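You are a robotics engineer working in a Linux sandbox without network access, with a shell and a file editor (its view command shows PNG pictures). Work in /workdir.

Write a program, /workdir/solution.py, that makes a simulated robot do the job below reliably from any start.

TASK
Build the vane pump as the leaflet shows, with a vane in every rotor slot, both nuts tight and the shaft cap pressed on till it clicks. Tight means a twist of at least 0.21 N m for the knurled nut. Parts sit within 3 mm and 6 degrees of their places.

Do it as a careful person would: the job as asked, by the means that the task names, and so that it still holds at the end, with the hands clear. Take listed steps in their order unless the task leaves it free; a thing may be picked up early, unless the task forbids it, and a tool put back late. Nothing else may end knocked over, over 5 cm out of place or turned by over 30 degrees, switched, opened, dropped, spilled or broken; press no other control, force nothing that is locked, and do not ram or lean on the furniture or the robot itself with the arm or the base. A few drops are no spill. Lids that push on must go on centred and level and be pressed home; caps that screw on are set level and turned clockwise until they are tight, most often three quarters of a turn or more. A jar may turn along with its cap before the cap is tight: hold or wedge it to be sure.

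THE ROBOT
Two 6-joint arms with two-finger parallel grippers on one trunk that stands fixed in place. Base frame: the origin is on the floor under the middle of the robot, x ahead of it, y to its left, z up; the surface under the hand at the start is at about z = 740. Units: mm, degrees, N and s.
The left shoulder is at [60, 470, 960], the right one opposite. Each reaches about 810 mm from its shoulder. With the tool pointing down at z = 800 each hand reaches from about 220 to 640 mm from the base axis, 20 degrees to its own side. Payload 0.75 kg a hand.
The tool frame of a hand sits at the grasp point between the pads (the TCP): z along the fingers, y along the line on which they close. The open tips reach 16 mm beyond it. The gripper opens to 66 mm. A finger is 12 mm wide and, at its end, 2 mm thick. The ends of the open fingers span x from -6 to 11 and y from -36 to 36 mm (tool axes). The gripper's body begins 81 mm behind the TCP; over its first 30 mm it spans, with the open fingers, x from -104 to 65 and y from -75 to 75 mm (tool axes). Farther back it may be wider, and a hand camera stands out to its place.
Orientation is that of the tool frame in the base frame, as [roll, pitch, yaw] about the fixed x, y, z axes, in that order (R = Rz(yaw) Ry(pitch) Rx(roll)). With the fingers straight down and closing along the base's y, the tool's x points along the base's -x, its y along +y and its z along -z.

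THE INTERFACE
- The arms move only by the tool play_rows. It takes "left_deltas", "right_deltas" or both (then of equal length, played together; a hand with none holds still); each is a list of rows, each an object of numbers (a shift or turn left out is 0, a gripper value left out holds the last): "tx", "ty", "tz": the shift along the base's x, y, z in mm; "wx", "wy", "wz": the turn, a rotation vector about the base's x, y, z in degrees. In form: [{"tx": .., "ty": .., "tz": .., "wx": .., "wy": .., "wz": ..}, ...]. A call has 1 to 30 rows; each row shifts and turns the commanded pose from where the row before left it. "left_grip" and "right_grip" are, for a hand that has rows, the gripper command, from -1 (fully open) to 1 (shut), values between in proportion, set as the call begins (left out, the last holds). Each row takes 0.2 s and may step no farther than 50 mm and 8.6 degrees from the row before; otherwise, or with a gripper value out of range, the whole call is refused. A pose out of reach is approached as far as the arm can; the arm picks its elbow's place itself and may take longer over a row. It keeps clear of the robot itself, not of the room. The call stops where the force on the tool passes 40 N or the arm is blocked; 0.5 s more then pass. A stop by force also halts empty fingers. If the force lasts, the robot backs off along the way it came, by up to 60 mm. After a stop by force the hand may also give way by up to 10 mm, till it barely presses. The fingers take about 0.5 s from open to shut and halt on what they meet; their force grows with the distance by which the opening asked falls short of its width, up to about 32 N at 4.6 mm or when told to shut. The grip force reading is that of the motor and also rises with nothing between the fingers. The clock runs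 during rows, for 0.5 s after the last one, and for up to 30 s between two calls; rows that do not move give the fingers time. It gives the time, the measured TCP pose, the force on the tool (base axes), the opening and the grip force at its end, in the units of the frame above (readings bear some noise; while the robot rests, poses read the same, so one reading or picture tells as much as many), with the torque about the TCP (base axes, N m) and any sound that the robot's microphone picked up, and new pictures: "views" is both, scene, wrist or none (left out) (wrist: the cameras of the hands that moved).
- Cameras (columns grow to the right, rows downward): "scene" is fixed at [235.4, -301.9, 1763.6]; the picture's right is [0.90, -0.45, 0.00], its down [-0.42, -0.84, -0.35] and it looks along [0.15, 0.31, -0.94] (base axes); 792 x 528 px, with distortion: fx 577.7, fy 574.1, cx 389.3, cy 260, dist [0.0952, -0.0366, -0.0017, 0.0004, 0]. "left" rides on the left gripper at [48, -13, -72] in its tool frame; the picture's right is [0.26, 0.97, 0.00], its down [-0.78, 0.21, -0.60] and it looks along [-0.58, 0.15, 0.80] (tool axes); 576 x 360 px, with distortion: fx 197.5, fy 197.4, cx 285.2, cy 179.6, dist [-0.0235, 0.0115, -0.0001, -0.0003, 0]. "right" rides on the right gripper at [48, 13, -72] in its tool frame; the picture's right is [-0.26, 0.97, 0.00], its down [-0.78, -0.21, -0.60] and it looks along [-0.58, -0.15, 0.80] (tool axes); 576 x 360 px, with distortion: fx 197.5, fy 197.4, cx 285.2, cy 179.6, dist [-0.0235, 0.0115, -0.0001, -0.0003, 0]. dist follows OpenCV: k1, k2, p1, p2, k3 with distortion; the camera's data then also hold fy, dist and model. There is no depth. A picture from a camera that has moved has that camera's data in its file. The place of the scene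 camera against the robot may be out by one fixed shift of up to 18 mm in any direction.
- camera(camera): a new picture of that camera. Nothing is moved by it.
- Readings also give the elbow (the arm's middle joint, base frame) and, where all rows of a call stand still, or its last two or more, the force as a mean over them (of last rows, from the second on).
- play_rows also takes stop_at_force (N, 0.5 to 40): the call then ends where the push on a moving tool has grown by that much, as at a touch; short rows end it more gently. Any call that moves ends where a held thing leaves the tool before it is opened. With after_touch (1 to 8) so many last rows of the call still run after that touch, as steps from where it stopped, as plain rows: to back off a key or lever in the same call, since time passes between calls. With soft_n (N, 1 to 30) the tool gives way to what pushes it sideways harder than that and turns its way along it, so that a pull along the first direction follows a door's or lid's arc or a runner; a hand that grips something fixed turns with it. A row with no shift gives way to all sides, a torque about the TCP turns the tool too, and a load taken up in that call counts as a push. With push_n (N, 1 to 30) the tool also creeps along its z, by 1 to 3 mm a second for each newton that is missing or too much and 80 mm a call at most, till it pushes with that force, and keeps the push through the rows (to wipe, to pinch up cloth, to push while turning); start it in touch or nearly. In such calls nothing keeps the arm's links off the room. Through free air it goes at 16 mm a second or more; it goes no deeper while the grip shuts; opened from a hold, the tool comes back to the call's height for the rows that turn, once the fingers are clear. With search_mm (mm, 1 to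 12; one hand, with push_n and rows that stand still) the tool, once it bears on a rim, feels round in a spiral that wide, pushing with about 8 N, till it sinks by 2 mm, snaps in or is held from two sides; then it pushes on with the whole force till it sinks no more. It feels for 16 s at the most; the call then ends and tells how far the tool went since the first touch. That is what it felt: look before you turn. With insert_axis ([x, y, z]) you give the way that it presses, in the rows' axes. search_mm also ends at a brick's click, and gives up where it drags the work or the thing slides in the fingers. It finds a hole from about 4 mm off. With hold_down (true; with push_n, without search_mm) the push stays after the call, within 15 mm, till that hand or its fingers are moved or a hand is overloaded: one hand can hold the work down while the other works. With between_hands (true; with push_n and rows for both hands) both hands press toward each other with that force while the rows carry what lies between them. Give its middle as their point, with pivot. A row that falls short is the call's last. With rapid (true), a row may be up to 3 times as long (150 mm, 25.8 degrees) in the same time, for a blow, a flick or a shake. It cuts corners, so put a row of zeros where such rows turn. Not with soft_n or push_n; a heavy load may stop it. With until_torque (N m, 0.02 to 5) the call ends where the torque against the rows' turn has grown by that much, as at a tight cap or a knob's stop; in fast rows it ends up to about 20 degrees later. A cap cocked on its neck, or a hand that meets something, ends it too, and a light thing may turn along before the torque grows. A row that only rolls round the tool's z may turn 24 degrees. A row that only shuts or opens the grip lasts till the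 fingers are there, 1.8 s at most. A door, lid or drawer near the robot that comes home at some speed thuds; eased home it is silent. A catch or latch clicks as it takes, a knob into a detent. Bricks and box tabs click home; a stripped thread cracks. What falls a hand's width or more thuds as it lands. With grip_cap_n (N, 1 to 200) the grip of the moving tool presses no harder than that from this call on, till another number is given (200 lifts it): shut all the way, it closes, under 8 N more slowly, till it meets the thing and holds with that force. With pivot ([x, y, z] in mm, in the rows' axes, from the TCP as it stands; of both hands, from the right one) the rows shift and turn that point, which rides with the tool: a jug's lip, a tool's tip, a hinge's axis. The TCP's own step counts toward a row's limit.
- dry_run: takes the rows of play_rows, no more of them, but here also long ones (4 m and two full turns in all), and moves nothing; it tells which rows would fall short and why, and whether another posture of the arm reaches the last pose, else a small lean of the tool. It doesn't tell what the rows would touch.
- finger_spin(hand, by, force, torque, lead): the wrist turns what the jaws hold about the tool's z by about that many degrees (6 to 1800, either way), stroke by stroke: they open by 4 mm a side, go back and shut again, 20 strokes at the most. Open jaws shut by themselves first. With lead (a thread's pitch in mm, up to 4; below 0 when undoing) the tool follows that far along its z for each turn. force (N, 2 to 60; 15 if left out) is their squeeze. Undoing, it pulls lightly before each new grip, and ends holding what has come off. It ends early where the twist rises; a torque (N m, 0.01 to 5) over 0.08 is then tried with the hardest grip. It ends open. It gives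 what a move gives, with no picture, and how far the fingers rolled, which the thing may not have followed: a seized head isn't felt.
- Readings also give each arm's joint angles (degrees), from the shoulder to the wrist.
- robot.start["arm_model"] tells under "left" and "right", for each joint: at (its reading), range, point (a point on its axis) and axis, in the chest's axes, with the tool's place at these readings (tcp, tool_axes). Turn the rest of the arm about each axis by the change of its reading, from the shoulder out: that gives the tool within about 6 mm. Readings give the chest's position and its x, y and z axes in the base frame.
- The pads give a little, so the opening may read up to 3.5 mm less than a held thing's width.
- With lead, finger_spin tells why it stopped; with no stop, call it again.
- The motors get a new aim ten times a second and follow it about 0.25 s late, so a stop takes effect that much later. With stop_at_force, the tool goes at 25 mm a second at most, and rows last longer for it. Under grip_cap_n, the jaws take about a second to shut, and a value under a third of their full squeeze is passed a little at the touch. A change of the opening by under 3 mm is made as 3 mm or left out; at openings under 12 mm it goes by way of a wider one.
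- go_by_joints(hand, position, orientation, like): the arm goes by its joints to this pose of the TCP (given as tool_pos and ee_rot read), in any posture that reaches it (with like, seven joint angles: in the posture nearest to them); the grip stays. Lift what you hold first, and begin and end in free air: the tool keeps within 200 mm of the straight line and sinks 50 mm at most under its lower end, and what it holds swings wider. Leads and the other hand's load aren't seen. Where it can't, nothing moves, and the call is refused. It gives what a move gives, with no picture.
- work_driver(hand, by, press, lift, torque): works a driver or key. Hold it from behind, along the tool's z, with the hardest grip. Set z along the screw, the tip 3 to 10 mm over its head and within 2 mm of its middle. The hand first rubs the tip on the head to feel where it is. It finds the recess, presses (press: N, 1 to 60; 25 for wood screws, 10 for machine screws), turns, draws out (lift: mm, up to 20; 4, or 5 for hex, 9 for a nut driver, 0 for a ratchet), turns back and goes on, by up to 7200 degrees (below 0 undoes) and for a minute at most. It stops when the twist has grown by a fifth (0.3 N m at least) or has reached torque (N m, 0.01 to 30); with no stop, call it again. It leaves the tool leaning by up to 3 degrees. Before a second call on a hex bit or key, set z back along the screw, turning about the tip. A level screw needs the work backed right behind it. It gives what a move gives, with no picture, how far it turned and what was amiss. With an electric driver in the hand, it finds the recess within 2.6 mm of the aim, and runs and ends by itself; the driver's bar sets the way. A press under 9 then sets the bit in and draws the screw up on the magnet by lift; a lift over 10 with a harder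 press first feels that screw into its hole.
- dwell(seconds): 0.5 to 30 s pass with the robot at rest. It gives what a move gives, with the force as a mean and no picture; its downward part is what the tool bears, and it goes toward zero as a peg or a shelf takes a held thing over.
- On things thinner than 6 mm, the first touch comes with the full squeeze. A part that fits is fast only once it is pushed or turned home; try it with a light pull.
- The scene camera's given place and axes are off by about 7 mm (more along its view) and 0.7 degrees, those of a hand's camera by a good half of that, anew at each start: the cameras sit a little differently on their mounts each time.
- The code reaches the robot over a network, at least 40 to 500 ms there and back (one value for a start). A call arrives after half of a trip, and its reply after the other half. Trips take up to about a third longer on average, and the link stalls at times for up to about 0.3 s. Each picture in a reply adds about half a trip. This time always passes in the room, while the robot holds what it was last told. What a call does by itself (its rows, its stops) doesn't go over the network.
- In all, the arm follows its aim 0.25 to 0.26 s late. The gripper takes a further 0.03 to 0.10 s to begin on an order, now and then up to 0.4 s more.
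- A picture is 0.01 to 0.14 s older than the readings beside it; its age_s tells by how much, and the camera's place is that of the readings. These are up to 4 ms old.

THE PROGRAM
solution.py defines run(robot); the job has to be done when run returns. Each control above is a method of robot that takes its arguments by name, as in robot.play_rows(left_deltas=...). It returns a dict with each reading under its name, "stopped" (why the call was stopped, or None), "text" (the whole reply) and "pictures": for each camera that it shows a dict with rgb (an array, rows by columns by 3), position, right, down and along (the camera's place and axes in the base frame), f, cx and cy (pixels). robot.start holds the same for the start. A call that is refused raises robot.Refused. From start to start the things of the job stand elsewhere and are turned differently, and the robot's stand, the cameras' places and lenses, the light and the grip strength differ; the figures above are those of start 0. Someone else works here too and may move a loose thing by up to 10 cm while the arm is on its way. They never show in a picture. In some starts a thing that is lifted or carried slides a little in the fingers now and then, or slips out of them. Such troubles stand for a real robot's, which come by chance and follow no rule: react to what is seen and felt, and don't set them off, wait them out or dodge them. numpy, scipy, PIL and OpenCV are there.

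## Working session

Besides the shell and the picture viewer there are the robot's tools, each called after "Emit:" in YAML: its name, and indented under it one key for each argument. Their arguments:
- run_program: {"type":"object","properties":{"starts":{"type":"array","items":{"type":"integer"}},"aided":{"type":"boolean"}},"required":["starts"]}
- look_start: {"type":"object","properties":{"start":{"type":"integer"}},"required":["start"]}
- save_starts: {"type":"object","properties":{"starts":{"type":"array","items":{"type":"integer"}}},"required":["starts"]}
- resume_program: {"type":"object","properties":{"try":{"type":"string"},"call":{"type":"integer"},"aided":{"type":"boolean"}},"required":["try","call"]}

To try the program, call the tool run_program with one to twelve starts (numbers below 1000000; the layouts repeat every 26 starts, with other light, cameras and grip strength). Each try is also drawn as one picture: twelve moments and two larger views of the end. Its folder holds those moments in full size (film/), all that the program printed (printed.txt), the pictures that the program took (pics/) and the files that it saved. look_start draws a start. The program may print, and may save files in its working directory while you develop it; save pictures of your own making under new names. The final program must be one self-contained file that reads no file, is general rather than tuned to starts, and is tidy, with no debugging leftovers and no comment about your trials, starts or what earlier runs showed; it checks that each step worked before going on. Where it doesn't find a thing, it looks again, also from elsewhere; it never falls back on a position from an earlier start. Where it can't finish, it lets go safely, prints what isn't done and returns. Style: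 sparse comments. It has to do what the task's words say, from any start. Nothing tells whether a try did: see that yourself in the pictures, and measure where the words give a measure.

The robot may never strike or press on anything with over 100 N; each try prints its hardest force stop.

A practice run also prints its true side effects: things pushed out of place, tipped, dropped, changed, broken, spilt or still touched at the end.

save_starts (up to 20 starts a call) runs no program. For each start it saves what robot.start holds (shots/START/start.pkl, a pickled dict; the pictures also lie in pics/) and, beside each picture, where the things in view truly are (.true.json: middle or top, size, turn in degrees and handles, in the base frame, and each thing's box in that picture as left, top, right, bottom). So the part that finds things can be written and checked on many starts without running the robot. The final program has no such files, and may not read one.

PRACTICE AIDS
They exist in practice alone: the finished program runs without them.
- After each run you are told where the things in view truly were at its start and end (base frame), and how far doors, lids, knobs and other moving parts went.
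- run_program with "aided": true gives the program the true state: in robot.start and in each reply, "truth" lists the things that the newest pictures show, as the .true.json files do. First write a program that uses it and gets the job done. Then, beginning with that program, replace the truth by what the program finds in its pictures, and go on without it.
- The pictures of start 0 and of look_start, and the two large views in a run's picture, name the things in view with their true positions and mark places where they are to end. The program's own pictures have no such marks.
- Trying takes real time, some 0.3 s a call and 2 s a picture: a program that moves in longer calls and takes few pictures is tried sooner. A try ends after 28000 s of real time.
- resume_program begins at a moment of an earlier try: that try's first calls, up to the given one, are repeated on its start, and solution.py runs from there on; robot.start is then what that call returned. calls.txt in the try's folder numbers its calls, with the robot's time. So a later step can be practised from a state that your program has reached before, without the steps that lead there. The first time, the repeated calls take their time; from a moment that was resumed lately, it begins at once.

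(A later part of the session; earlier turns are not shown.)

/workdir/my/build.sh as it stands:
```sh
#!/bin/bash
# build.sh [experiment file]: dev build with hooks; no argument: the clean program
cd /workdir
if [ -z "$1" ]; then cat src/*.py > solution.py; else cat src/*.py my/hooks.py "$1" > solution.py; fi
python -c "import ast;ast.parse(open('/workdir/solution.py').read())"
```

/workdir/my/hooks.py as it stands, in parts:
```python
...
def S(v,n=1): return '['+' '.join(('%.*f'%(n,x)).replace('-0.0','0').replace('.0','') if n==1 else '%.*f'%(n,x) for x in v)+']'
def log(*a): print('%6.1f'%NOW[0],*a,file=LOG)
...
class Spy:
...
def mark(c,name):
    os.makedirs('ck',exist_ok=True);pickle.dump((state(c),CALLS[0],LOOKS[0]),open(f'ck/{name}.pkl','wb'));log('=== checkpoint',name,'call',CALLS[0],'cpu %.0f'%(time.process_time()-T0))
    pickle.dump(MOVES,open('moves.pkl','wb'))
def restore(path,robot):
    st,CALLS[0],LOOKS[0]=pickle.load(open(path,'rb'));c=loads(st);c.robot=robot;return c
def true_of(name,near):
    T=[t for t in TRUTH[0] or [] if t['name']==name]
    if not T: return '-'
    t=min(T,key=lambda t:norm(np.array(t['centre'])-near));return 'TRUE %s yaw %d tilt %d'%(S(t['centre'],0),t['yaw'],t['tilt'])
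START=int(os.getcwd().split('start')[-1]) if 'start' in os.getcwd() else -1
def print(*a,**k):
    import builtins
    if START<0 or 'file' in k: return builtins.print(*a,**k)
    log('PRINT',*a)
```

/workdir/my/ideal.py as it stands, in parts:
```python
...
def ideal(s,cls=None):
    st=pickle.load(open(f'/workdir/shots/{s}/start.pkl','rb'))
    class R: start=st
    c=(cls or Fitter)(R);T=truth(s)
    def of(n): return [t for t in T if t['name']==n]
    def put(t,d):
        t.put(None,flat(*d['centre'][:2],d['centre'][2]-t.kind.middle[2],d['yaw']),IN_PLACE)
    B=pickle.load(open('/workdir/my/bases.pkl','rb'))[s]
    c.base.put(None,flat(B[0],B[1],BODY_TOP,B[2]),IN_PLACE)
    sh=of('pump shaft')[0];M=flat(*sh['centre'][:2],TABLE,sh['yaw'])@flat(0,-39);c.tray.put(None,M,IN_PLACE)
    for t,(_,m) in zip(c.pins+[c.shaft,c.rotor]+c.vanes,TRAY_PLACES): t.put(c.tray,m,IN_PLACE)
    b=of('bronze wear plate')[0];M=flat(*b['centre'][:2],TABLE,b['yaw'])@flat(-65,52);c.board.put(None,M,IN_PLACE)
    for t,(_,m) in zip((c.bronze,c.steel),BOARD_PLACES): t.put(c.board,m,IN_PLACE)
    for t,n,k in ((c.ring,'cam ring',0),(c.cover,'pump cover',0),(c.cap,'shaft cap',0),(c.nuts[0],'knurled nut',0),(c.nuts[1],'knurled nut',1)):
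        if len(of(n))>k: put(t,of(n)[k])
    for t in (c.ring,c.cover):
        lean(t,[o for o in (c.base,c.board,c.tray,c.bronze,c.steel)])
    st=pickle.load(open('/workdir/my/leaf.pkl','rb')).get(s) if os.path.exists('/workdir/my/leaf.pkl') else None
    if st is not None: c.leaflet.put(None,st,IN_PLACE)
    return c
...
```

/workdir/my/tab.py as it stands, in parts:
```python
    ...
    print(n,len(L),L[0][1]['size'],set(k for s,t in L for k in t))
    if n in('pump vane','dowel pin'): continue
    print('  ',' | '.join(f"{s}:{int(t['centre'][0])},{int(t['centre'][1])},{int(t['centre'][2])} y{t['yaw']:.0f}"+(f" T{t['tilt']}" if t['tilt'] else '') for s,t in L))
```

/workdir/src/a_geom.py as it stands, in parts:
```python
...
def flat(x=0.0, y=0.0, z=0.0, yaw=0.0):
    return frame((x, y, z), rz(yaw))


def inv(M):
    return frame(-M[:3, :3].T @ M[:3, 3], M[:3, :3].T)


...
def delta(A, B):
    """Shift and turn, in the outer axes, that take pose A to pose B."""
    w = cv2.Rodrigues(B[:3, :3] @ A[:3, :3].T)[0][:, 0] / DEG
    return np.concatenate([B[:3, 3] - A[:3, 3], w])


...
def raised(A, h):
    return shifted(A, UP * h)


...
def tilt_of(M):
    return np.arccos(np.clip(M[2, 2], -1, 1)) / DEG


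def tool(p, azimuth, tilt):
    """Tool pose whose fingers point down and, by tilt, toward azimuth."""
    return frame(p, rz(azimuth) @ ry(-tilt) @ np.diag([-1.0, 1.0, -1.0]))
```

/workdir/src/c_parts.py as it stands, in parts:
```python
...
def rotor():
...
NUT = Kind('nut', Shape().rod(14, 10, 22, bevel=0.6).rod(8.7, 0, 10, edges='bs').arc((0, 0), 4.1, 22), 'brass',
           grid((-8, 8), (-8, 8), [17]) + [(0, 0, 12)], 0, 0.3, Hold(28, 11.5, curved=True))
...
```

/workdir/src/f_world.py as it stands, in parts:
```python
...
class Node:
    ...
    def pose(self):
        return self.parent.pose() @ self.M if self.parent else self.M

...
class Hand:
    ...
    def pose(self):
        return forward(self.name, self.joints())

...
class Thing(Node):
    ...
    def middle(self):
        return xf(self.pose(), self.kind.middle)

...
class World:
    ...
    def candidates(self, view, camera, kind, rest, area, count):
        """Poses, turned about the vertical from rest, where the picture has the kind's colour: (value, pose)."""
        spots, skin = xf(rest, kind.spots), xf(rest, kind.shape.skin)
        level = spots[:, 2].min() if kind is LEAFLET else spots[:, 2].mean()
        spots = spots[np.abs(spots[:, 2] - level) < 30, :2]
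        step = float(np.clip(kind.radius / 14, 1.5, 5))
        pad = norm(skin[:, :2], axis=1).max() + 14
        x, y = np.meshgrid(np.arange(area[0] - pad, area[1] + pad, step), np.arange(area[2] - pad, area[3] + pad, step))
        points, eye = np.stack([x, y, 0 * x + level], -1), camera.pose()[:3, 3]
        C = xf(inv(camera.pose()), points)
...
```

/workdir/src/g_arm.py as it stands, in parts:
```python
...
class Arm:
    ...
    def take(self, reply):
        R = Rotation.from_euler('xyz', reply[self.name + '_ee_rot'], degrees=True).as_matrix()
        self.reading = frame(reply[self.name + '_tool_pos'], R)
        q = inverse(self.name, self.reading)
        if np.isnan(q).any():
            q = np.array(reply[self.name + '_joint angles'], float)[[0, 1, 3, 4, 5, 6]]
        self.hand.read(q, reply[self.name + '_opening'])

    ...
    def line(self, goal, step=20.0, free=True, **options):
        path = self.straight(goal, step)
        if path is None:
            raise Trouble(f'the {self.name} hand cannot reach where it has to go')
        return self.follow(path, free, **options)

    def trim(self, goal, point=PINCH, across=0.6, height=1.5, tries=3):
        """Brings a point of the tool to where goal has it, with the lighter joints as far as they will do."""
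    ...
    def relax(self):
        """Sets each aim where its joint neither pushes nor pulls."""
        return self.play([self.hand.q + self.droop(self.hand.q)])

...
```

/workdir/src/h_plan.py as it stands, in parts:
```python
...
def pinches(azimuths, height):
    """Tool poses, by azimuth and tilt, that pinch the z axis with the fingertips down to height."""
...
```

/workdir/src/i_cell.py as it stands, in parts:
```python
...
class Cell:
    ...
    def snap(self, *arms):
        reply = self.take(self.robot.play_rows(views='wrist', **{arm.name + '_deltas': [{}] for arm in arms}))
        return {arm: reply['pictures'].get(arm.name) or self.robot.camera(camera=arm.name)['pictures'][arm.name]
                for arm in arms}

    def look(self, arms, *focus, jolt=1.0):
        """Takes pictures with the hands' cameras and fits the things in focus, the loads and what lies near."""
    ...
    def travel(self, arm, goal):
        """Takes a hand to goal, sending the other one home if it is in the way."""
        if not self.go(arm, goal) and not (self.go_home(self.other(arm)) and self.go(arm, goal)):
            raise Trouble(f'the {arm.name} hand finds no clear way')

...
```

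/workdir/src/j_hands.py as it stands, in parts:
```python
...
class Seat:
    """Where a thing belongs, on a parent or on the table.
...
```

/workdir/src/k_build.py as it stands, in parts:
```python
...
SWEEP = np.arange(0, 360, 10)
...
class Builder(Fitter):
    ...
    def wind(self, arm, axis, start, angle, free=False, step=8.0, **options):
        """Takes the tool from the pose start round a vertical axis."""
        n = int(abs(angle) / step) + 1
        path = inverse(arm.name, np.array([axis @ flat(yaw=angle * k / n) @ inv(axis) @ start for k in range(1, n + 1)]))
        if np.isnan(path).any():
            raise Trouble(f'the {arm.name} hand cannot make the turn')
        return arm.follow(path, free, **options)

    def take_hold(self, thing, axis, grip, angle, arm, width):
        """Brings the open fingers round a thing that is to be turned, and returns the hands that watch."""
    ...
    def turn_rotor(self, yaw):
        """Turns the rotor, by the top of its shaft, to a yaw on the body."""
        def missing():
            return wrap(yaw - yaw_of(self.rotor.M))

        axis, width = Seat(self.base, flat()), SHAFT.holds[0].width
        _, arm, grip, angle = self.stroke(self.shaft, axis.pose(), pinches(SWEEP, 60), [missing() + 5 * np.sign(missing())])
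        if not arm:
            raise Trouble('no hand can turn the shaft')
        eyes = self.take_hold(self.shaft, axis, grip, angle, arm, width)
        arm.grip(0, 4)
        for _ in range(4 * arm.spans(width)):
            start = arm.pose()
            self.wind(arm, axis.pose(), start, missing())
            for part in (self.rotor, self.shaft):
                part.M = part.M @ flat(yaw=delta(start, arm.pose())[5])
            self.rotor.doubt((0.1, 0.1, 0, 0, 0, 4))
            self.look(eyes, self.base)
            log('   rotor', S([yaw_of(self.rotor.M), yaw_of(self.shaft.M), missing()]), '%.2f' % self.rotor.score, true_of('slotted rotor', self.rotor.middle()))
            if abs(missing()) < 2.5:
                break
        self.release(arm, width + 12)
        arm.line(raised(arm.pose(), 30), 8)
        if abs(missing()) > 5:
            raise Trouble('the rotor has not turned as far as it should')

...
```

```bash
cd /workdir; grep -v "^ *[0-9.]*  mv" runs/020_start0/log.txt | sed -n '/s13/,$p' | cut -c1-210
```

```text
 307.8 === checkpoint s13 call 185 cpu 21
 317.8 look 79 r[-3 2.3 4.6] nut:0.81/62
 321.3 look 80 r[-0.6 0.4 0.6] nut:0.78/81
 323.6 look 81 r[-0.4 -0.1 0.3] nut:0.70/83
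 328.5  grip r 0 -> 27.4 [0.2 -0.1 0]
 329.4 look 82 r[0 0 0] nut:0.73/78 held [9.2 0 29.3] t2.3 inB [333.2 -29 -61.5 90.1]
 332.4 look 83 r[-0.4 0.6 0.8] nut:0.72/79 held [9.1 0 29.4] t2.3 inB [333.9 -26.9 -19.7 89.8]
 342.1 look 84 r[2.4 4 -1.4] body:0.59/103 nut:0.67/79 held [9 0 29.4] t1.1 inB [29.7 19.9 84.7 90.6]
 347.2 look 85 r[0.2 -0.2 0] l[2 -0.6 1.1] body:0.60/258 nut:0.65/103 held [9.1 0.1 29.2] t1.4 inB [29.4 20.1 84.8 90.5]
 350.0 look 86 r[0.5 0.9 -0.7] l[-0.1 0.1 0.1] body:0.63/269 nut:0.66/105 held [9.1 0.1 29.1] t0.2 inB [36.8 11.2 70.3 89.9]
 352.5 look 87 r[0.1 0.1 -0.1] l[-0.1 0 0] body:0.62/270 nut:0.65/105 held [9.2 0.1 29] t0.3 inB [35.8 12.4 67 90.2]
 355.7 look 88 r[0.5 0.3 0] l[-0.1 -0.1 -0.2] body:0.62/263 nut:0.62/103 held [9.3 0.1 28.9] t0.1 inB [36.1 12.1 59.9 90]
 358.9 look 89 r[-0.1 0.3 0] l[0 0 -0.1] body:0.62/264 nut:0.62/104 held [9.2 0.1 28.9] t0.2 inB [35.6 12.5 63.5 90]
 361.1 look 90 r[0.2 0 -0.4] l[-0.1 -0.1 0] body:0.64/263 nut:0.63/105 held [9.2 0.1 28.9] t0.4 inB [34.5 13.3 64.1 89.9]
 364.4 look 91 r[-0.1 0.2 0.1] l[-0.1 -0.1 0] body:0.64/258 nut:0.65/105 held [8.4 0.1 29.7] t2.7 inB [34.7 12.5 58 90.1]
 364.4    off [-0.5 0.3 -1 2.4 -0.8 0.2]
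 369.1  grip r 35 -> 35.4 [-0.3 -0.3 -0.3]
 371.8 look 92 r[2.5 0.9 -1] l[-0.2 -0.1 0.1] body:0.61/470 nut:0.67/221
 371.8    seated [-0.6 -0.1 -0.6 0.4 -1.3 0] 0.67
 371.8 stroke right -90
 383.3 look 93 r[-0.2 3.6 0.6] body:0.63/81
 386.5 look 94 r[0.3 0.3 0.7] body:0.68/102
 391.5    NUT 0 z 58.7 o 27.4 short -0.3 [0.35 -0.02 0.09] [-5 -7 2] TRUE [493 -35 872] yaw -155 tilt 0
 399.4    NUT 1 z 58.3 o 27.4 short -0.1 [0.23 -0.04 0.10] [-8 -10 4] TRUE [493 -35 872] yaw 114 tilt 0
 404.2 look 95 r[1.3 2.9 1] l[-1.8 -1.6 -0.2] body:0.66/157
 404.2       seen 57.6 0.61 TRUE [493 -35 872] yaw 113 tilt 0
 408.5    NUT 2 z 57.6 o 27.4 short -0.0 [0.36 -0.09 0.12] [-2 -4 2] TRUE [493 -35 871] yaw 22 tilt 0
 416.3    NUT 3 z 57.3 o 27.4 short -0.3 [0.18 0.04 0.07] [-9 -11 4] TRUE [493 -35 871] yaw -71 tilt 0
 424.0    NUT 4 z 57.0 o 27.4 short 0.0 [0.23 0.04 0.06] [-8 -10 1] TRUE [493 -35 871] yaw -166 tilt 0
 431.8    NUT 5 z 56.7 o 27.4 short 0.4 [0.19 -0.07 0.12] [-6 -8 0] TRUE [493 -35 870] yaw 98 tilt 0
 436.5 look 96 r[1 2.4 0.8] l[-0.2 -0.2 0.1] body:0.68/157
 436.5       seen 56.2 0.60 TRUE [493 -35 870] yaw 98 tilt 0
 440.8    NUT 6 z 56.2 o 27.4 short 0.1 [0.39 -0.07 0.08] [-3 -5 -0] TRUE [493 -35 870] yaw 4 tilt 0
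 448.6    NUT 7 z 55.9 o 27.1 short 0.1 [0.22 0.06 0.07] [-9 -11 2] TRUE [493 -35 870] yaw -90 tilt 0
 456.3    NUT 8 z 55.6 o 27.4 short -0.2 [0.32 0.01 0.04] [-7 -10 0] TRUE [493 -35 869] yaw 175 tilt 0
 464.5    NUT 9 z 55.2 o 27.4 short 0.0 [0.28 -0.01 0.06] [-4 -7 -0] TRUE [493 -35 869] yaw 82 tilt 0
 469.2 look 97 r[1 2 0.6] l[0 -0.1 -0.1] body:0.70/159
 469.2       seen 54.7 0.63 TRUE [493 -35 869] yaw 82 tilt 0
 473.5    NUT 10 z 54.7 o 27.4 short 0.5 [0.27 -0.01 0.15] [-3 -5 1] TRUE [493 -35 869] yaw -13 tilt 0
 481.3    NUT 11 z 54.4 o 27.4 short -0.0 [0.28 0.05 0.05] [-9 -12 2] TRUE [493 -35 868] yaw -104 tilt 0
 489.1    NUT 12 z 54.0 o 27.4 short 0.3 [0.28 0.03 0.09] [-8 -10 1] TRUE [493 -35 868] yaw 161 tilt 0
 497.0    NUT 13 z 53.7 o 27.3 short 0.3 [0.36 -0.03 0.13] [-6 -7 -0] TRUE [493 -35 868] yaw 64 tilt 0
 501.8 look 98 r[0.9 2 0.7] l[0.1 0 -0.1] body:0.68/159
 501.8       seen 53.3 0.62 TRUE [493 -35 868] yaw 64 tilt 0
 506.2    NUT 14 z 53.3 o 27.1 short 0.2 [0.35 -0.01 0.07] [-4 -5 0] TRUE [493 -35 867] yaw -31 tilt 0
 514.0    NUT 15 z 53.0 o 27.4 short 0.0 [0.28 0.01 0.10] [-9 -11 2] TRUE [493 -35 867] yaw -125 tilt 0
 521.8    NUT 16 z 52.6 o 27.4 short -0.0 [0.24 0.07 0.05] [-10 -12 1] TRUE [493 -35 867] yaw 143 tilt 0
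 526.5 look 99 r[0.9 1.5 0.5] body:0.72/97
 526.5       seen 52.4 0.60 TRUE [493 -35 867] yaw 143 tilt 0
 530.6    NUT 17 z 52.4 o 27.4 short 0.4 [0.28 0.01 0.12] [-7 -8 0] TRUE [493 -35 866] yaw 48 tilt 0
 535.7 look 100 r[0.7 1.6 0.5] l[-0.1 -0.1 0] body:0.68/160
 535.7       seen 51.8 0.61 TRUE [493 -35 866] yaw 48 tilt 0
 540.0    NUT 18 z 51.8 o 27.4 short 0.4 [0.28 0.01 0.13] [-4 -6 0] TRUE [493 -35 866] yaw -48 tilt 0
 544.8 look 101 r[0.7 1.5 0.5] body:0.76/101
 544.8       seen 51.7 0.58 TRUE [493 -35 866] yaw -48 tilt 0
 548.9    NUT 19 z 51.7 o 27.4 short 0.4 [0.31 0.03 0.10] [-10 -11 3] TRUE [493 -35 866] yaw -141 tilt 0
 553.7 look 102 r[0.8 1.3 0.4] body:0.73/101
 553.7       seen 51.3 0.61 TRUE [493 -35 866] yaw -142 tilt 0
 557.7    NUT 20 z 51.3 o 27.1 short 0.5 [0.31 -0.05 0.10] [-6 -9 2] TRUE [493 -35 865] yaw 123 tilt 0
 562.5 look 103 r[0.6 0.9 0.5] body:0.73/100
 562.5       seen 51.0 0.58 TRUE [493 -35 865] yaw 123 tilt 0
 566.8    NUT 21 z 51.0 o 27.4 short 0.4 [0.32 0.00 0.11] [-5 -6 0] TRUE [493 -35 865] yaw 25 tilt 0
 571.5 look 104 r[0.5 0.9 0.6] l[0 -0.1 0] body:0.69/162
 571.5       seen 50.7 0.63 TRUE [493 -35 865] yaw 25 tilt 0
 575.7    NUT 22 z 50.7 o 27.4 short 1.5 [0.19 -0.03 0.27] [-7 -9 1] TRUE [493 -35 865] yaw -42 tilt 0
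 580.5 look 105 r[0.5 1.3 0.3] body:0.75/101
 580.5       seen 50.5 0.58 TRUE [493 -35 865] yaw -42 tilt 0
 584.8    NUT 23 z 50.5 o 27.4 short 1.4 [0.11 0.09 0.18] [-5 -3 0] TRUE [493 -35 865] yaw -43 tilt 0
 589.5 look 106 r[0.5 0.8 0.6] body:0.73/100
 589.5       seen 50.5 0.60 TRUE [493 -35 865] yaw -43 tilt 0
 593.6    NUT 24 z 50.5 o 27.4 short 1.8 [0.24 0.01 0.29] [-7 -8 1] TRUE [493 -35 865] yaw -43 tilt 0
 598.4 look 107 r[0.3 0.8 0.3] body:0.77/102
 598.4       seen 50.5 0.62 TRUE [493 -35 865] yaw -44 tilt 0
 602.5    NUT 25 z 50.5 o 27.4 short 1.7 [0.21 0.01 0.28] [-7 -9 1] TRUE [493 -35 865] yaw -44 tilt 0
 607.2 look 108 r[0.4 0.8 0.3] l[-0.1 0 -0.1] body:0.70/163
 607.2       seen 50.4 0.66 TRUE [493 -35 865] yaw -44 tilt 0
 611.5    NUT 26 z 50.4 o 27.4 short 1.6 [0.22 0.04 0.31] [-7 -9 2] TRUE [493 -35 865] yaw -45 tilt 0
 616.3 look 109 r[0.4 0.7 0.5] body:0.75/100
 616.3       seen 50.5 0.61 TRUE [493 -35 865] yaw -45 tilt 0
 620.4    NUT 27 z 50.5 o 27.6 short 1.9 [0.25 -0.01 0.29] [-7 -9 1] TRUE [493 -35 865] yaw -45 tilt 0
 625.3 look 110 r[0.3 0.7 0.2] body:0.76/102
 625.3       seen 50.3 0.58 TRUE [493 -35 865] yaw -45 tilt 0
 629.5    NUT 28 z 50.3 o 27.6 short 2.2 [0.24 -0.02 0.33] [-7 -8 1] TRUE [493 -35 865] yaw -46 tilt 0
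 631.8  grip r 42 -> 41.5 [-0.1 0.9 -1]
 634.8 look 111 r[2.2 -3.1 -2.7] l[-0.1 0.1 0] body:0.60/100
 634.8 === checkpoint s14 call 306 cpu 30
 634.8 === checkpoint end call 306 cpu 30
```

```bash
cd /workdir; ls runs/020_start12; grep -E "NUT|stroke|PRINT|direct|===|seated|Trace|Error" runs/020_start12/log.txt | cut -c1-170; tail -3 runs/020_start12/calls.txt | cut -c1-300
```

```text
calls.txt
ck
film
film.png
log.txt
moves.pkl
ov
pics
printed.txt
solution.py
st
  45.5 === checkpoint survey call 21 cpu 2
  45.5 direct 1.5 detour 0.4
  95.6 PRINT the bronze plate: no hand can take the bronze plate to its place
 278.2    seated [0.3 -0.2 -0.7 0.6 0.3 -0.2] 0.75
 278.2 === checkpoint s02 call 147 cpu 13
 421.7    seated [-0.4 0 -0.2 -0.1 0.8 0.5] 0.67
 421.7 === checkpoint s05 call 225 cpu 21
 421.7 direct 2.5 detour 1.6
 555.8    seated [0.2 0.2 -0.3 1.3 0 -0.5] 0.73
 555.8 === checkpoint s12 call 297 cpu 27
 650.6    seated [-0.2 0 1.5 -0.2 0.4 -0.5] 0.58
 650.6 === checkpoint s13 call 346 cpu 32
 715.6    seated [-0.2 0.4 -0.1 -1.2 -0.8 0] 0.74
 715.6 stroke right -150
 743.2    NUT 0 z 58.8 o 27.4 short -0.4 [0.34 -0.25 0.07] [-12 -10 -2] TRUE [493 -135 871] yaw 73 tilt 0
 754.1    NUT 1 z 58.3 o 27.4 short -0.3 [0.36 -0.27 0.11] [-10 -9 1] TRUE [493 -135 871] yaw -78 tilt 0
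 766.7    NUT 2 z 57.2 o 27.4 short -0.4 [0.38 -0.19 0.06] [-11 -9 -3] TRUE [493 -135 870] yaw 131 tilt 0
 778.4    NUT 3 z 56.7 o 27.5 short -0.3 [0.21 -0.27 0.09] [-9 -10 -1] TRUE [493 -135 870] yaw -19 tilt 0
 789.4    NUT 4 z 56.2 o 27.4 short -0.2 [0.21 -0.25 0.05] [-7 -8 0] TRUE [493 -135 869] yaw -170 tilt 0
 800.3    NUT 5 z 55.7 o 27.5 short -0.1 [0.20 -0.23 0.07] [-9 -8 0] TRUE [493 -135 869] yaw 41 tilt 0
 812.7    NUT 6 z 55.2 o 27.5 short -0.5 [0.33 -0.26 0.11] [-10 -11 -0] TRUE [493 -135 868] yaw -110 tilt 0
 823.9    NUT 7 z 54.7 o 27.5 short -0.2 [0.37 -0.26 0.08] [-11 -11 0] TRUE [493 -135 868] yaw 100 tilt 0
 834.8    NUT 8 z 54.2 o 27.5 short -0.1 [0.28 -0.33 0.11] [-9 -10 -2] TRUE [493 -135 867] yaw -50 tilt 0
 845.7    NUT 9 z 53.7 o 27.5 short -0.0 [0.29 -0.33 0.08] [-9 -9 -0] TRUE [493 -135 867] yaw 159 tilt 0
 858.3    NUT 10 z 53.2 o 27.5 short -0.1 [0.29 -0.25 0.10] [-8 -8 -2] TRUE [493 -135 866] yaw 9 tilt 0
 869.3    NUT 11 z 52.7 o 27.5 short -0.1 [0.30 -0.15 0.06] [-8 -8 -1] TRUE [493 -135 866] yaw -141 tilt 0
 881.6    NUT 12 z 52.4 o 27.5 short -0.2 [0.29 -0.15 0.08] [-8 -9 -2] TRUE [493 -135 865] yaw 68 tilt 0
 894.3    NUT 13 z 52.0 o 27.4 short 1.6 [0.28 -0.12 0.25] [-11 -9 -0] TRUE [493 -135 865] yaw -21 tilt 0
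 906.8    NUT 14 z 51.6 o 27.5 short 2.0 [0.24 -0.13 0.29] [-10 -9 -2] TRUE [493 -135 865] yaw -22 tilt 0
 919.3    NUT 15 z 51.6 o 27.5 short 2.1 [0.12 -0.13 0.36] [-9 -11 0] TRUE [493 -135 865] yaw -23 tilt 0
 931.6    NUT 16 z 51.7 o 27.5 short 1.9 [0.19 -0.09 0.35] [-10 -9 -1] TRUE [493 -135 865] yaw -24 tilt 0
 938.5 === checkpoint s14 call 428 cpu 40
 938.5 === checkpoint end call 428 cpu 40
426 935.2 s play_rows
427 937.4 s play_rows
428 938.5 s play_rows
```

```bash
cd /workdir; for s in 0 13 1 9 6; do echo "--- $s"; grep -E "PRINT|direct|===|seated|Trace|Error|rotor \[|Lost|Trouble|TEXT|STOP" runs/020_start$s/log.txt | cut -c1-170; done
```

```text
--- 0
  41.4 === checkpoint survey call 21 cpu 3
 117.1    seated [0 0 -0.4 0.6 0.1 -0.5] 0.73
 117.1 === checkpoint s02 call 65 cpu 7
 195.4    seated [0 -0.3 -0.5 -1.5 0 0.4] 0.67
 195.4 === checkpoint s05 call 115 cpu 13
 255.2    seated [0.2 -0.1 -0.8 1.3 0 -0.4] 0.72
 255.2 === checkpoint s12 call 153 cpu 17
 307.8    seated [0.1 0.2 -0.6 0.3 0.3 0.1] 0.68
 307.8 === checkpoint s13 call 185 cpu 21
 371.8    seated [-0.6 -0.1 -0.6 0.4 -1.3 0] 0.67
 634.8 === checkpoint s14 call 306 cpu 30
 634.8 === checkpoint end call 306 cpu 30
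--- 13
  40.3 === checkpoint survey call 21 cpu 2
 109.0    seated [-0.1 -0.1 0.4 0.2 0.1 -0.6] 0.75
 109.0 === checkpoint s02 call 60 cpu 7
 112.7 direct inf detour inf
 112.7 PRINT the cam ring: no hand can take the cam ring to its place
 119.5 direct inf detour inf
 119.5 PRINT the cam ring: no hand can take the cam ring to its place
 126.3 direct inf detour inf
 126.3 PRINT the cam ring: no hand can take the cam ring to its place
 133.3 direct inf detour inf
 133.3 PRINT the cam ring: no hand can take the cam ring to its place
 140.1 direct inf detour inf
 140.1 PRINT the cam ring: no hand can take the cam ring to its place
 140.1 Traceback (most recent call last):
    raise Trouble(f'no hand can take the {kind.name} to its place')
<run_path>.Trouble: no hand can take the cam ring to its place
 140.1 === checkpoint end call 86 cpu 10
--- 1
  36.4 === checkpoint survey call 21 cpu 3
  87.8    seated [-0.1 0.1 -0.2 0.3 -0.3 0] 0.70
  87.8 === checkpoint s00 call 57 cpu 7
 152.5    seated [-0.1 -0.1 -1.3 0.6 0 -0.4] 0.75
 152.5 === checkpoint s02 call 105 cpu 12
 215.1    seated [0.3 -0.3 -1.3 -0.4 -0.1 -0.4] 0.67
 215.1 === checkpoint s05 call 149 cpu 16
 215.1 === checkpoint end call 149 cpu 16
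--- 9
  39.4 === checkpoint survey call 21 cpu 3
 110.0    seated [-0.2 -0.1 -0.7 0.7 0.4 0.5] 0.74
 110.0 === checkpoint s02 call 64 cpu 8
 179.8    seated [0.1 -0.1 1 0.1 0 0] 0.63
 179.8 === checkpoint s03 call 101 cpu 12
 188.4 PRINT the rotor: the rotor is not where it was
 272.1    seated [-0.1 0.3 -0.8 0.4 0.7 -0.6] 0.72
 272.1 === checkpoint s04 call 163 cpu 19
 386.6    seated [-0.1 0.2 -0.2 -0.2 0 0.2] 0.69
 386.6 === checkpoint s05 call 229 cpu 27
 442.7    seated [0 0.1 -0.7 -0.1 -0.1 0.2] 0.72
 442.7 === checkpoint s06 call 263 cpu 30
 463.8    rotor [123.2 120 -3.2] 0.74 TRUE [480 0 821] yaw 33 tilt 0
 466.2    rotor [123.1 117 -3.1] 0.72 TRUE [480 0 821] yaw 33 tilt 0
 468.7    rotor [122 113.9 -2] 0.74 TRUE [480 0 821] yaw 32 tilt 0
 661.5 PRINT vane 2: the vane does not go in
 661.5 Traceback (most recent call last):
    raise Trouble(f'the {thing.kind.name} does not go in')
<run_path>.Trouble: the vane does not go in
Traceback (most recent call last):
<run_path>.Lost: the vane is still in the hand
 661.5 === checkpoint end call 412 cpu 45
--- 6
  38.5 === checkpoint survey call 21 cpu 3
  99.3    seated [0.1 0.4 -1.4 0.8 0.1 -0.1] 0.77
  99.3 === checkpoint s02 call 59 cpu 7
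 175.1    seated [0.1 0.2 0.1 0.6 0.2 0] 0.67
 175.1 === checkpoint s03 call 101 cpu 11
 243.7    seated [0.4 0.2 0.3 0.5 -0.2 -0.2] 0.72
 243.7 === checkpoint s04 call 148 cpu 16
 443.2    seated [-0.1 -0.1 -0.3 0.1 0.1 0.2] 0.74
 443.2 === checkpoint s05 call 287 cpu 33
 443.2 direct 1.8 detour 0.5
 510.1    seated [0 -0.1 -0.5 0.2 0.1 0.4] 0.57
 510.1 === checkpoint s09 call 328 cpu 38
 533.2    rotor [-176.9 59.4 -3.1] 0.78 TRUE [480 100 821] yaw 33 tilt 0
 535.4    rotor [-176.6 56.5 -3.4] 0.76 TRUE [480 100 821] yaw 33 tilt 0
 537.6    rotor [-177.2 53.3 -2.8] 0.76 TRUE [479 100 821] yaw 32 tilt 1
 539.8    rotor [-179.2 50.9 -0.8] 0.77 TRUE [479 100 821] yaw 30 tilt 1
 544.0 direct inf detour 0.6
 757.5 PRINT vane 5: the vane does not go in
 757.5 Traceback (most recent call last):
    raise Trouble(f'the {thing.kind.name} does not go in')
<run_path>.Trouble: the vane does not go in
Traceback (most recent call last):
<run_path>.Lost: the vane is still in the hand
 757.5 === checkpoint end call 497 cpu 53
```

```bash
cd /workdir; sed -n '/checkpoint s06/,$p' runs/020_start9/log.txt | head -60 | cut -c1-190;  grep -n "shaft\|rotor" runs/020_start9/log.txt | sed -n '1,200p' | grep held | tail -32 | cut -c1-190 | sed -n '10,14p;30,32p'
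```

```text
 442.7 === checkpoint s06 call 263 cpu 30
 447.7  mv r 17  [300 -400 1000] miss [-0.2 1.1 1.6] 0.5 Fz 1
 451.4  mv l 14  [478 3 906] miss [0.4 -0.5 2.2] 0.2 Fz 3
 454.9  mv r 10  [459 -124 943] miss [-0.7 0.3 -2.8] 0.6 Fz 0
 455.8 look 111 l[1.2 1.4 0.3] body:0.68/127
 457.8  mv l 4  [478 3 880] miss [0.2 0.1 -0.1] 0.3 Fz 2
 458.7 look 112 l[0.1 -0.2 -0.3] body:0.65/169
 460.5  grip l 0 -> 10.7 [-0.1 -0.3 -0.4]
 463.0  mv l 8 c [476 1 879] miss [0.6 0.5 0.3] 0.4 Fz 0
 463.8 look 113 l[-0.5 0.1 0.1] r[0.6 0.8 -2.6] body:0.69/316
 463.8    rotor [123.2 120 -3.2] 0.74 TRUE [480 0 821] yaw 33 tilt 0
 465.4  mv l 1 c [475 0 879] miss [-0.3 0 -0.1] 0.3 Fz 2
 466.2 look 114 l[-0.2 -0.2 0.2] r[-0.4 0.1 -0.3] body:0.68/317
 466.2    rotor [123.1 117 -3.1] 0.72 TRUE [480 0 821] yaw 33 tilt 0
 467.8  mv l 1 c [475 0 879] miss [0.2 -0.3 0] 0.2 Fz 1
 468.7 look 115 l[0 0.1 0] r[-0.2 -0.1 -0.1] body:0.69/313
 468.7    rotor [122 113.9 -2] 0.74 TRUE [480 0 821] yaw 32 tilt 0
 471.4  grip l 23.6 -> 23.6 [0 0.1 0]
 473.0  mv l 4  [475 0 910] miss [-0.1 -0.1 -7] 0.9 Fz -5
 477.2  mv r 16  [393 -221 844] miss [0.6 -0.2 -0.3] 0.5 Fz -3
 478.1 look 116 r[-1.7 -1.3 1.3] tray:0.83/180 vane:0.49/8
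 480.8  mv r 5  [413 -216 804] miss [-0.2 0.3 -1.2] 0.1 Fz 2
 481.6 look 117 r[-1 0.2 0.3] tray:0.80/241 vane:0.42/22
 483.1  mv r 2  [413 -216 791] miss [1 -1 -0.5] 0.4 Fz 2
 483.9 look 118 r[-0.7 -0.1 0] tray:0.80/240 vane:0.41/24
 485.7  grip r 0 -> 3.3 [0.2 1.2 0]
 486.6 look 119 r[-0.4 -0.5 -0.4] vane:0.00/0 held [11 0 30.5] t0.6 inB [214.4 -61.8 -45.5 104.9]
 488.8  mv r 6  [414 -216 830] miss [0 0.2 -0.4] 0.2 Fz -6
 489.6 look 120 r[0.9 -0.6 0.4] vane:0.00/0 held [11 0 30.5] t0.8 inB [214.7 -60.5 -5.2 104.8]
 494.1  mv l 17  [300 400 1000] miss [-2.1 -1.5 -1.1] 0.3 Fz 0
 497.8  mv r 14  [464 -10 892] miss [-1.2 -0.1 0.7] 0.2 Fz -1
 498.6 look 121 r[3.1 -1.2 0.2] body:0.65/151 vane:0.00/0 held [11 0 30.5] t0.5 inB [9.5 -10.1 57.6 122.4]
 505.6  mv l 26  [432 71 884] miss [-0.4 1.2 -4.3] 0.8 Fz 3
 506.5 look 122 r[-0.2 0 0] l[-0.2 2.1 0.5] body:0.66/297 vane:0.92/11 held [8 0 29.3] t2.1 inB [7.5 -8.3 59.9 122.4]
 508.4  mv r 3  [463 -10 873] miss [0.2 0 0.7] 0.2 Fz -0
 509.2 look 123 r[0.1 0.1 0.1] l[0 0 0] body:0.66/311 vane:0.84/15 held [7.9 0 29.6] t0.8 inB [8.1 -14.5 41.3 121.2]
 511.0  mv r 3  [462 -10 866] miss [1.4 -1.3 1] 0.5 Fz 3
 511.9 look 124 r[-0.2 0.4 0.1] l[0 0.1 -0.1] body:0.66/312 vane:0.72/11 held [7.9 0 29.6] t0.7 inB [9.8 -12.9 34.2 121.4]
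 513.2  mv r 1  [462 -10 867] miss [-0.1 -0.2 -1.5] 0.6 Fz 2
 514.1 look 125 r[-0.3 -0.2 0] l[-0.2 -0.1 -0.1] body:0.65/318 vane:0.76/12 held [7.8 0 29.7] t1.3 inB [9.1 -14.6 32.1 121.8]
 516.7  mv r 7 c [462 -10 861] miss [0.4 0.5 1.5] 0.5 Fz 5
 517.5 look 126 r[0.2 0 0.3] l[-0.1 0 0] body:0.67/314 vane:0.72/14 held [7.8 0.1 30] t0.8 inB [8.1 -13.4 29 121.5]
 517.5    off [1 0 21.6 -0.4 0.2 0.2]
 520.1  mv r 7 c [462 -11 858] miss [1 1.3 4.2] 0.9 Fz 10
 521.0 look 127 r[0.2 -0.1 0.2] l[0 0 0.1] body:0.66/313 vane:0.77/13 held [7.5 0.1 29.9] t1.0 inB [7 -12.8 29.1 121.5]
 521.0    off [2.1 0.6 21.7 -0.4 0.5 0.2]
 522.6  mv r 2 c [461 -11 867] miss [-0.3 -0.6 -3.5] 0.6 Fz -2
 523.5 look 128 r[-0.2 0.1 -0.4] l[0.1 0.1 -0.1] body:0.66/317 vane:0.83/14 held [8.1 0.1 30.3] t1.2 inB [9.7 -15.6 29.9 121.2]
 524.9  mv r 1  [461 -11 867] miss [0.3 -0.6 0.8] 0.4 Fz -4
 526.0  mv r 1  [461 -11 867] miss [0.3 0.5 1.8] 0.3 Fz -3
 526.9 look 129 r[0.3 -0.1 -0.1] l[-0.1 0 0] body:0.68/304 vane:0.70/16 held [8.1 0.1 30.3] t1.1 inB [7.7 -13.4 36.2 121.1]
 528.6  mv r 1  [461 -11 867] miss [-0.6 -0.3 -2.4] 0.3 Fz -1
 529.6  mv r 1  [461 -11 866] miss [0.5 0.6 1.8] 0.1 Fz -3
 530.5 look 130 r[-0.2 -0.2 0] l[0 0 0] body:0.66/312 vane:0.69/16 held [8.1 0.1 30.1] t1.6 inB [8.1 -14.1 35.6 121.5]
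 532.0  mv r 1  [461 -11 866] miss [1.3 0.2 2.6] 0.4 Fz -1
 533.0  mv r 1  [461 -11 866] miss [-1 -0.2 -0.7] 0.2 Fz -2
 533.9 look 131 r[0.1 0 -0.3] l[0 0 0] body:0.67/321 vane:0.86/13 held [8.2 0.1 30] t1.8 inB [8.9 -15.6 32.4 121.3]
 536.4  mv r 7 c [461 -11 861] miss [1.6 0.2 0.3] 0.5 Fz 7
 537.3 look 132 r[0 0 0.5] l[-0.1 0 0] body:0.67/316 vane:0.71/14 held [7.8 0.2 30.1] t0.9 inB [8.3 -12.4 28.9 121.5]
 537.3    off [1.8 -0.8 21.5 -0.4 0.4 0.4]
97: 164.1 look 36 r[-0.1 0.1 -0.1] l[-0.1 0 -0.1] body:0.64/364 shaft:0.60/78 held [35.2 -2.2 82.4] t0.9 inB [1.7 1.3 -7 59.7]
100: 167.7 look 37 r[-0.3 0 0.1] l[-0.1 0 0] body:0.67/366 shaft:0.61/72 held [35.3 -2.8 81.5] t0.3 inB [0.5 2.3 -12 59.9]
103: 170.9 look 38 r[0.1 0.1 -0.1] l[-0.1 0 -0.1] body:0.67/365 shaft:0.61/70 held [37.1 -3.4 80.3] t0.8 inB [0.7 2.4 -15 59.9]
106: 174.1 look 39 r[-0.6 0 0.3] l[0 0.1 -0.1] body:0.65/371 shaft:0.62/69 held [37.2 -3.8 80.5] t0.4 inB [0.8 2.3 -17.4 60.6]
140: 217.9 look 52 r[0 0 0] rotor:0.69/230 held [12.4 -0.1 26.1] t0.6 inB [288.1 0.8 -36.8 -45.7]
```

```bash
cd /workdir; cat my/x3.py | head -70; python - <<'E'
import pickle
T=pickle.load(open('/workdir/runs/020_start12/st/150.pkl','rb'))[2]
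for t in T[:3]+T[-2:]: print(t)
E
ls runs/020_start12/st | tail -1
```

```text
def seats(c):
    B=c.base
    return dict(pin0=(c.pins[1],Seat(B,flat(*DOWELS[0],-12),(12,),6)),pin1=(c.pins[0],Seat(B,flat(*DOWELS[1],-12),(12,),6)),bronze=(c.bronze,Seat(B,flat(),(61.5,44))),shaft=(c.shaft,Seat(B,flat(z=-22),(30,22),4)),
      rotor=(c.rotor,Seat(B,flat(z=8),(64,22))),ring=(c.ring,Seat(B,flat(z=8),(53.5,36,22))),steel=(c.steel,Seat(B,flat(z=30),(42,31.5,14))),cover=(c.cover,Seat(B,flat(z=38),(34,23.5,6))))
def nut_test(c,nut,stud,strokes,push=2):
    seat=Seat(c.base,flat(*stud,51),(10.5,),0)
    arm,seat=c.pick(nut,seat)
    grips=np.array([[flat(yaw=a)@inv(nut.M)] for a in SWEEP])
    cost,_,g,angle=c.stroke(nut,seat.pose(5),grips,range(-150,-20,20),[arm]);log('stroke',cost,angle)
    seat=Seat(c.base,seat.M@g@nut.M,seat.entries)
    eyes=c.line_up(arm,seat);stalls=0
    def rep(w): log('   NUT',w,S(seat.offset(nut)),true_of('knurled nut',nut.middle()),'M',S(LAST[0][arm.name+'_moment'],2),'F',S(LAST[0][arm.name+'_force']))
    for k in range(7):
        h=seat.offset(nut)[2]
        arm.sway(c.above(arm,seat,h),c.above(arm,seat,h-3),nut.M[:3,3],.8,0,.6);c.look(eyes,c.base,jolt=3);rep('down')
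        stalls=stalls+1 if h-seat.offset(nut)[2]<.8 else 0
        if stalls>1 or seat.offset(nut)[2]<1: break
    mark(c,'nutset')
    for k in range(strokes):
        axis=seat.pose();h=seat.offset(nut)[2];s0=arm.pose()
        c.wind(arm,axis,s0,angle,push=push if k<2 else 0);c.look(eyes,c.base,jolt=3);rep('turn %d by %.0f'%(k,wrap(yaw_of(arm.pose())-yaw_of(s0))))
        h=seat.offset(nut)[2];arm.drop();arm.relax();arm.grip(37,2);nut.put(c.base,flat(*stud,51+h),(.3,.3,1,1,1,0))
        g0=flat(z=h)@inv(seat.M)@flat(*stud,51)@g
        c.wind(arm,axis,axis@flat(yaw=angle)@g0,-angle,True);c.look(eyes,c.base);rep('free')
        if k==strokes-1 or seat.offset(nut)[2]<-8: break
        arm.trim(seat.pose(seat.offset(nut)[2]-h)@g0,across=1.2,height=2,tries=2);arm.grip(0,3);arm.hold(nut)
    arm.line(raised(arm.pose(),40),8);c.look(eyes,c.base);rep('end')
def cap_test(c):
    seat=Seat(c.base,flat(z=60),(12,),0);cap=c.cap
    arm,seat=c.pick(cap,seat);eyes=c.line_up(arm,seat);stalls=0
    def rep(w): log('   CAP',w,S(seat.offset(cap)),true_of('shaft cap',cap.middle()),'F',S(LAST[0][arm.name+'_force']),LAST[0].get('sound'))
    for k in range(7):
        h=seat.offset(cap)[2]
        arm.sway(c.above(arm,seat,h),c.above(arm,seat,h-3),cap.M[:3,3],.8,0,.6);c.look(eyes,c.base,jolt=3);rep('down')
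        stalls=stalls+1 if h-seat.offset(cap)[2]<.8 else 0
        if stalls>1 or seat.offset(cap)[2]<-3: break
    mark(c,'capset')
    for push in (4,8,12,16,20,25,30):
        r=arm.follow([arm.hand.joints()],False,push) if 0 else arm.play([arm.hand.q+arm.droop(arm.hand.q,push)]*3)
        log(r['text'][-300:] if 'click' in r['text'] else '');c.look(eyes,c.base,jolt=3);rep('push %d'%push)
    h=seat.offset(cap)[2];arm.drop();arm.relax();arm.grip(27,3);cap.put(c.base,flat(z=60+h),(.3,.3,1,1,1,0))
    arm.line(raised(arm.pose(),40),8);c.look(eyes,c.base);rep('end')
LAST=[None];_take=Cell.take
def take(c,r): LAST[0]=r;return _take(c,r)
Cell.take=take
def run(robot):
    c=Builder(Spy(robot))
    try:
        c.survey();mark(c,'survey');s=seats(c)
        def do(*names):
            for n in names: c.fit(*s[n]);mark(c,n)
        if START==10: nut_test(c,c.nuts[0],STUDS[0],14)
        elif START==12: do('shaft');cap_test(c)
        elif START in (0,13):
            do('bronze','ring','steel','cover');nut_test(c,c.nuts[0],STUDS[0],12)
        else:
            do('bronze','shaft','rotor','ring')
            for k,v in enumerate(c.vanes[:4]): c.fit_vane(v);mark(c,f'vane{k}')
    except Exception: log(traceback.format_exc())
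    mark(c,'end')
{'name': 'bronze wear plate', 'centre': [480.0, -100.0, 806.0], 'size': [96.0, 58.0, 8.0], 'yaw': -90.0, 'tilt': 0, 'foot_top_z': [802.0, 810.0]}
{'name': 'cam ring', 'centre': [480.0, -100.0, 821.0], 'size': [96.0, 58.0, 22.0], 'yaw': -89.0, 'tilt': 0, 'foot_top_z': [810.0, 832.0]}
{'name': 'steel port plate', 'centre': [480.0, -100.0, 836.0], 'size': [96.0, 58.0, 8.0], 'yaw': -89.0, 'tilt': 0, 'foot_top_z': [832.0, 840.0]}
{'name': 'knurled nut', 'centre': [493.0, -135.0, 872.0], 'size': [28.0, 28.0, 22.0], 'yaw': -138.0, 'tilt': 0, 'foot_top_z': [861.0, 883.0]}
{'name': 'knurled nut', 'centre': [346.0, -202.0, 751.0], 'size': [28.0, 28.0, 22.0], 'yaw': 57.0, 'tilt': 0, 'foot_top_z': [740.0, 762.0]}
159.pkl
```

```bash
cd /workdir; cat > my/x5.py <<'E'
def tr(name,near): return true_of(name,near)
def nutexp(c):
    nut=c.nuts[0];arm=c.arms['right'];axis=Seat(c.base,flat(*nut.M[:2,3]));hold=NUT.holds[0];nut.M[2,3]=51
    def rep(w,r):
        c.snap(arm);log('  ',w,'| stop',r['stopped'],'M',S(r['right_moment'],2),'F',S(r['right_force'],0),'g %.1f'%r['right_gripper_force'],'o %.1f'%r['right_opening'],tr('knurled nut',nut.middle()))
    grips=pinches(SWEEP,hold.height+.5)
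    _,_,grip,angle=c.stroke(nut,axis.pose(51),grips,[-60],[arm]);log('tilt',tilt_of(grip))
    c.travel(arm,raised(axis.pose(51)@grip,26));c.look([arm],c.base);arm.line(axis.pose(51)@grip,7);c.look([arm],c.base);arm.trim(axis.pose(51)@grip,across=1.3,height=2)
    def stroke(ang,back=True,shut=True,step=8,**o):
        s0=axis.pose(51)@(grip if ang<0 else flat(yaw=-ang)@grip)
        if ang>0: c.wind(arm,axis.pose(),axis.pose(51)@grip,-ang,True)
        arm.grip(0 if shut else 42,4)
        r=c.wind(arm,axis.pose(),s0,ang,step=step,**o);rep('stroke %d %s %s went %.0f'%(ang,shut,o,delta(s0,arm.pose())[5]),r)
        if r['stopped']: log(r['text'][:400])
        arm.relax();arm.grip(42,3)
        if r['stopped']: arm.line(axis.pose(51)@grip,7)
        elif ang<0: c.wind(arm,axis.pose(),axis.pose(51)@flat(yaw=ang)@grip,-ang,True)
    stroke(-60,shut=False);stroke(-60);stroke(-60,shut=False);stroke(-60)
    for t in (.1,.15,.2,.25,.3,.4): stroke(-60,step=4,until_torque=t)
    stroke(-60,shut=False,step=4,until_torque=.1)
    def spin(by,**k):
        r=c.take(c.robot.finger_spin(hand='right',by=by,**k));arm.command,arm.aim=arm.reading,arm.hand.q;arm.relax()
        log(r['text'].split('time:')[0][:500]);log([l for l in r['text'].split('\n') if not l.startswith(('left','right','chest','time','truth'))][:6]);rep('spin %d %s'%(by,k),r)
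        arm.line(V,7);c.look([arm],c.base);arm.trim(V,np.zeros(3),across=1,height=2)
    V=tool(axis.pose(51+12+16)[:3,3],40,0);arm.line(raised(arm.pose(),15));arm.line(raised(V,15));arm.line(V,7);c.look([arm],c.base);arm.trim(V,np.zeros(3),across=1,height=2)
    mark(c,'vertical')
    for t in (.21,.3,.5): spin(40,force=30,torque=t)
    spin(-40,force=40)
    for t in (.05,.1,.15,.21,.25,.3,.5): spin(90,force=30,torque=t,lead=1.25)
def rotexp(c):
    arm=c.arms['left'];axis=Seat(c.base,flat());width=11.6;vane=[v for v in c.vanes if v.parent is c.rotor][0]
    def rep(w,r):
        c.snap(arm);T=[t for t in TRUTH[0] if t['name']=='pump vane' and t['centre'][2]>800]
        log('  ',w,'| stop',r['stopped'],'M',S(r['left_moment'],2),'F',S(r['left_force'],0),'o %.1f'%r['left_opening'],tr('slotted rotor',c.rotor.middle()),tr('pump shaft',c.rotor.middle())[-16:],[t['centre'] for t in T])
    for h in (60,40):
        _,_,grip,angle=c.stroke(c.shaft,axis.pose(),pinches(SWEEP,h),[-65],[arm]);log('height',h,'tilt',tilt_of(grip))
        if not angle: continue
        c.take_hold(c.shaft,axis,grip,angle,arm,width) if h==60 else (arm.line(axis.pose()@grip,7),c.look([arm],c.base),arm.trim(axis.pose()@grip))
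        for shut in (False,True):
            arm.grip(0 if shut else 26,4);s0=arm.pose()
            for sign in (-1,1):
                for k in range(4):
                    a=-15*k if sign<0 else -60+15*k
                    r=c.wind(arm,axis.pose(),axis.pose()@flat(yaw=a)@inv(axis.pose())@s0,15*sign)
                    if shut or k==3: rep('shut %s at %d'%(shut,a+15*sign),r)
        r=c.wind(arm,axis.pose(),s0,-60,push=-3);rep('pull',r)
        r=c.wind(arm,axis.pose(),arm.pose(),60,push=-3);rep('pull',r)
        arm.relax();arm.grip(26)
def run(robot):
    try:
        c=restore({12:'/workdir/runs/020_start12/ck/end.pkl',6:'/workdir/runs/020_start6/ck/s09.pkl'}[START],Spy(robot));c.take(robot.start)
        (nutexp if START==12 else rotexp)(c)
    except Exception: log(traceback.format_exc())
    mark(c,'end')
E
my/build.sh my/x5.py
```

```text
(no output)
```

Emit:
resume_program:
  try: "020_start6"
  call: 328
  aided: true

```text
start 6: the program ran to its end; ended at 613 s after 77 calls; force stops 0; side effects: none; picture: runs/021_start6/film.png
truly, at the start (base frame, mm): bronze wear plate middle [434.0, 257.0, 762.0], turned -89.0 degrees; cam ring middle [335.0, 277.0, 751.0], turned -174.0 degrees; steel port plate middle [538.0, 259.0, 762.0], turned -89.0 degrees; pump cover middle [467.0, 384.0, 767.0], turned 93.0 degrees; dowel pin middle [577.0, -90.0, 778.0], turned -69.0 degrees; dowel pin middle [591.0, -127.0, 778.0], turned -69.0 degrees; pump shaft middle [608.0, -174.0, 791.0], turned -69.0 degrees; slotted rotor middle [627.0, -242.0, 777.0], turned -69.0 degrees; pump vane middle [500.0, -119.0, 770.0], turned 21.0 degrees; pump vane middle [513.0, -152.0, 770.0], turned 21.0 degrees; pump vane middle [525.0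, -186.0, 770.0], turned 21.0 degrees; pump vane middle [538.0, -220.0, 770.0], turned 21.0 degrees; pump vane middle [551.0, -254.0, 770.0], turned 21.0 degrees; pump vane middle [563.0, -287.0, 770.0], turned 21.0 degrees; knurled nut middle [275.0, 64.0, 751.0], turned -112.0 degrees; knurled nut middle [622.0, 144.0, 751.0], turned 136.0 degrees
truly, at the end (base frame, mm): bronze wear plate middle [480.0, 100.0, 806.0], turned -90.0 degrees; cam ring middle [480.0, 100.0, 821.0], turned 90.0 degrees; steel port plate middle [538.0, 259.0, 762.0], turned -89.0 degrees; pump cover middle [467.0, 384.0, 767.0], turned 93.0 degrees; dowel pin middle [577.0, -90.0, 778.0], turned -69.0 degrees; dowel pin middle [591.0, -127.0, 778.0], turned -69.0 degrees; pump shaft middle [480.0, 100.0, 827.0], turned -86.0 degrees; slotted rotor middle [480.0, 100.0, 821.0], turned 38.0 degrees; pump vane middle [500.0, -119.0, 770.0], turned 21.0 degrees; pump vane middle [513.0, -152.0, 770.0], turned 21.0 degrees; pump vane middle [467.0, 90.0, 821.0], turned 38.0 degrees; pump vane middle [551.0, -254.0, 770.0], turned 21.0 degrees; pump vane middle [563.0, -287.0, 770.0], turned 21.0 degrees; knurled nut middle [275.0, 64.0, 751.0], turned -112.0 degrees; knurled nut middle [622.0, 144.0, 751.0], turned 136.0 degrees; shaft cap middle [574.0, -24.0, 748.0], turned -47.0 degrees
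```

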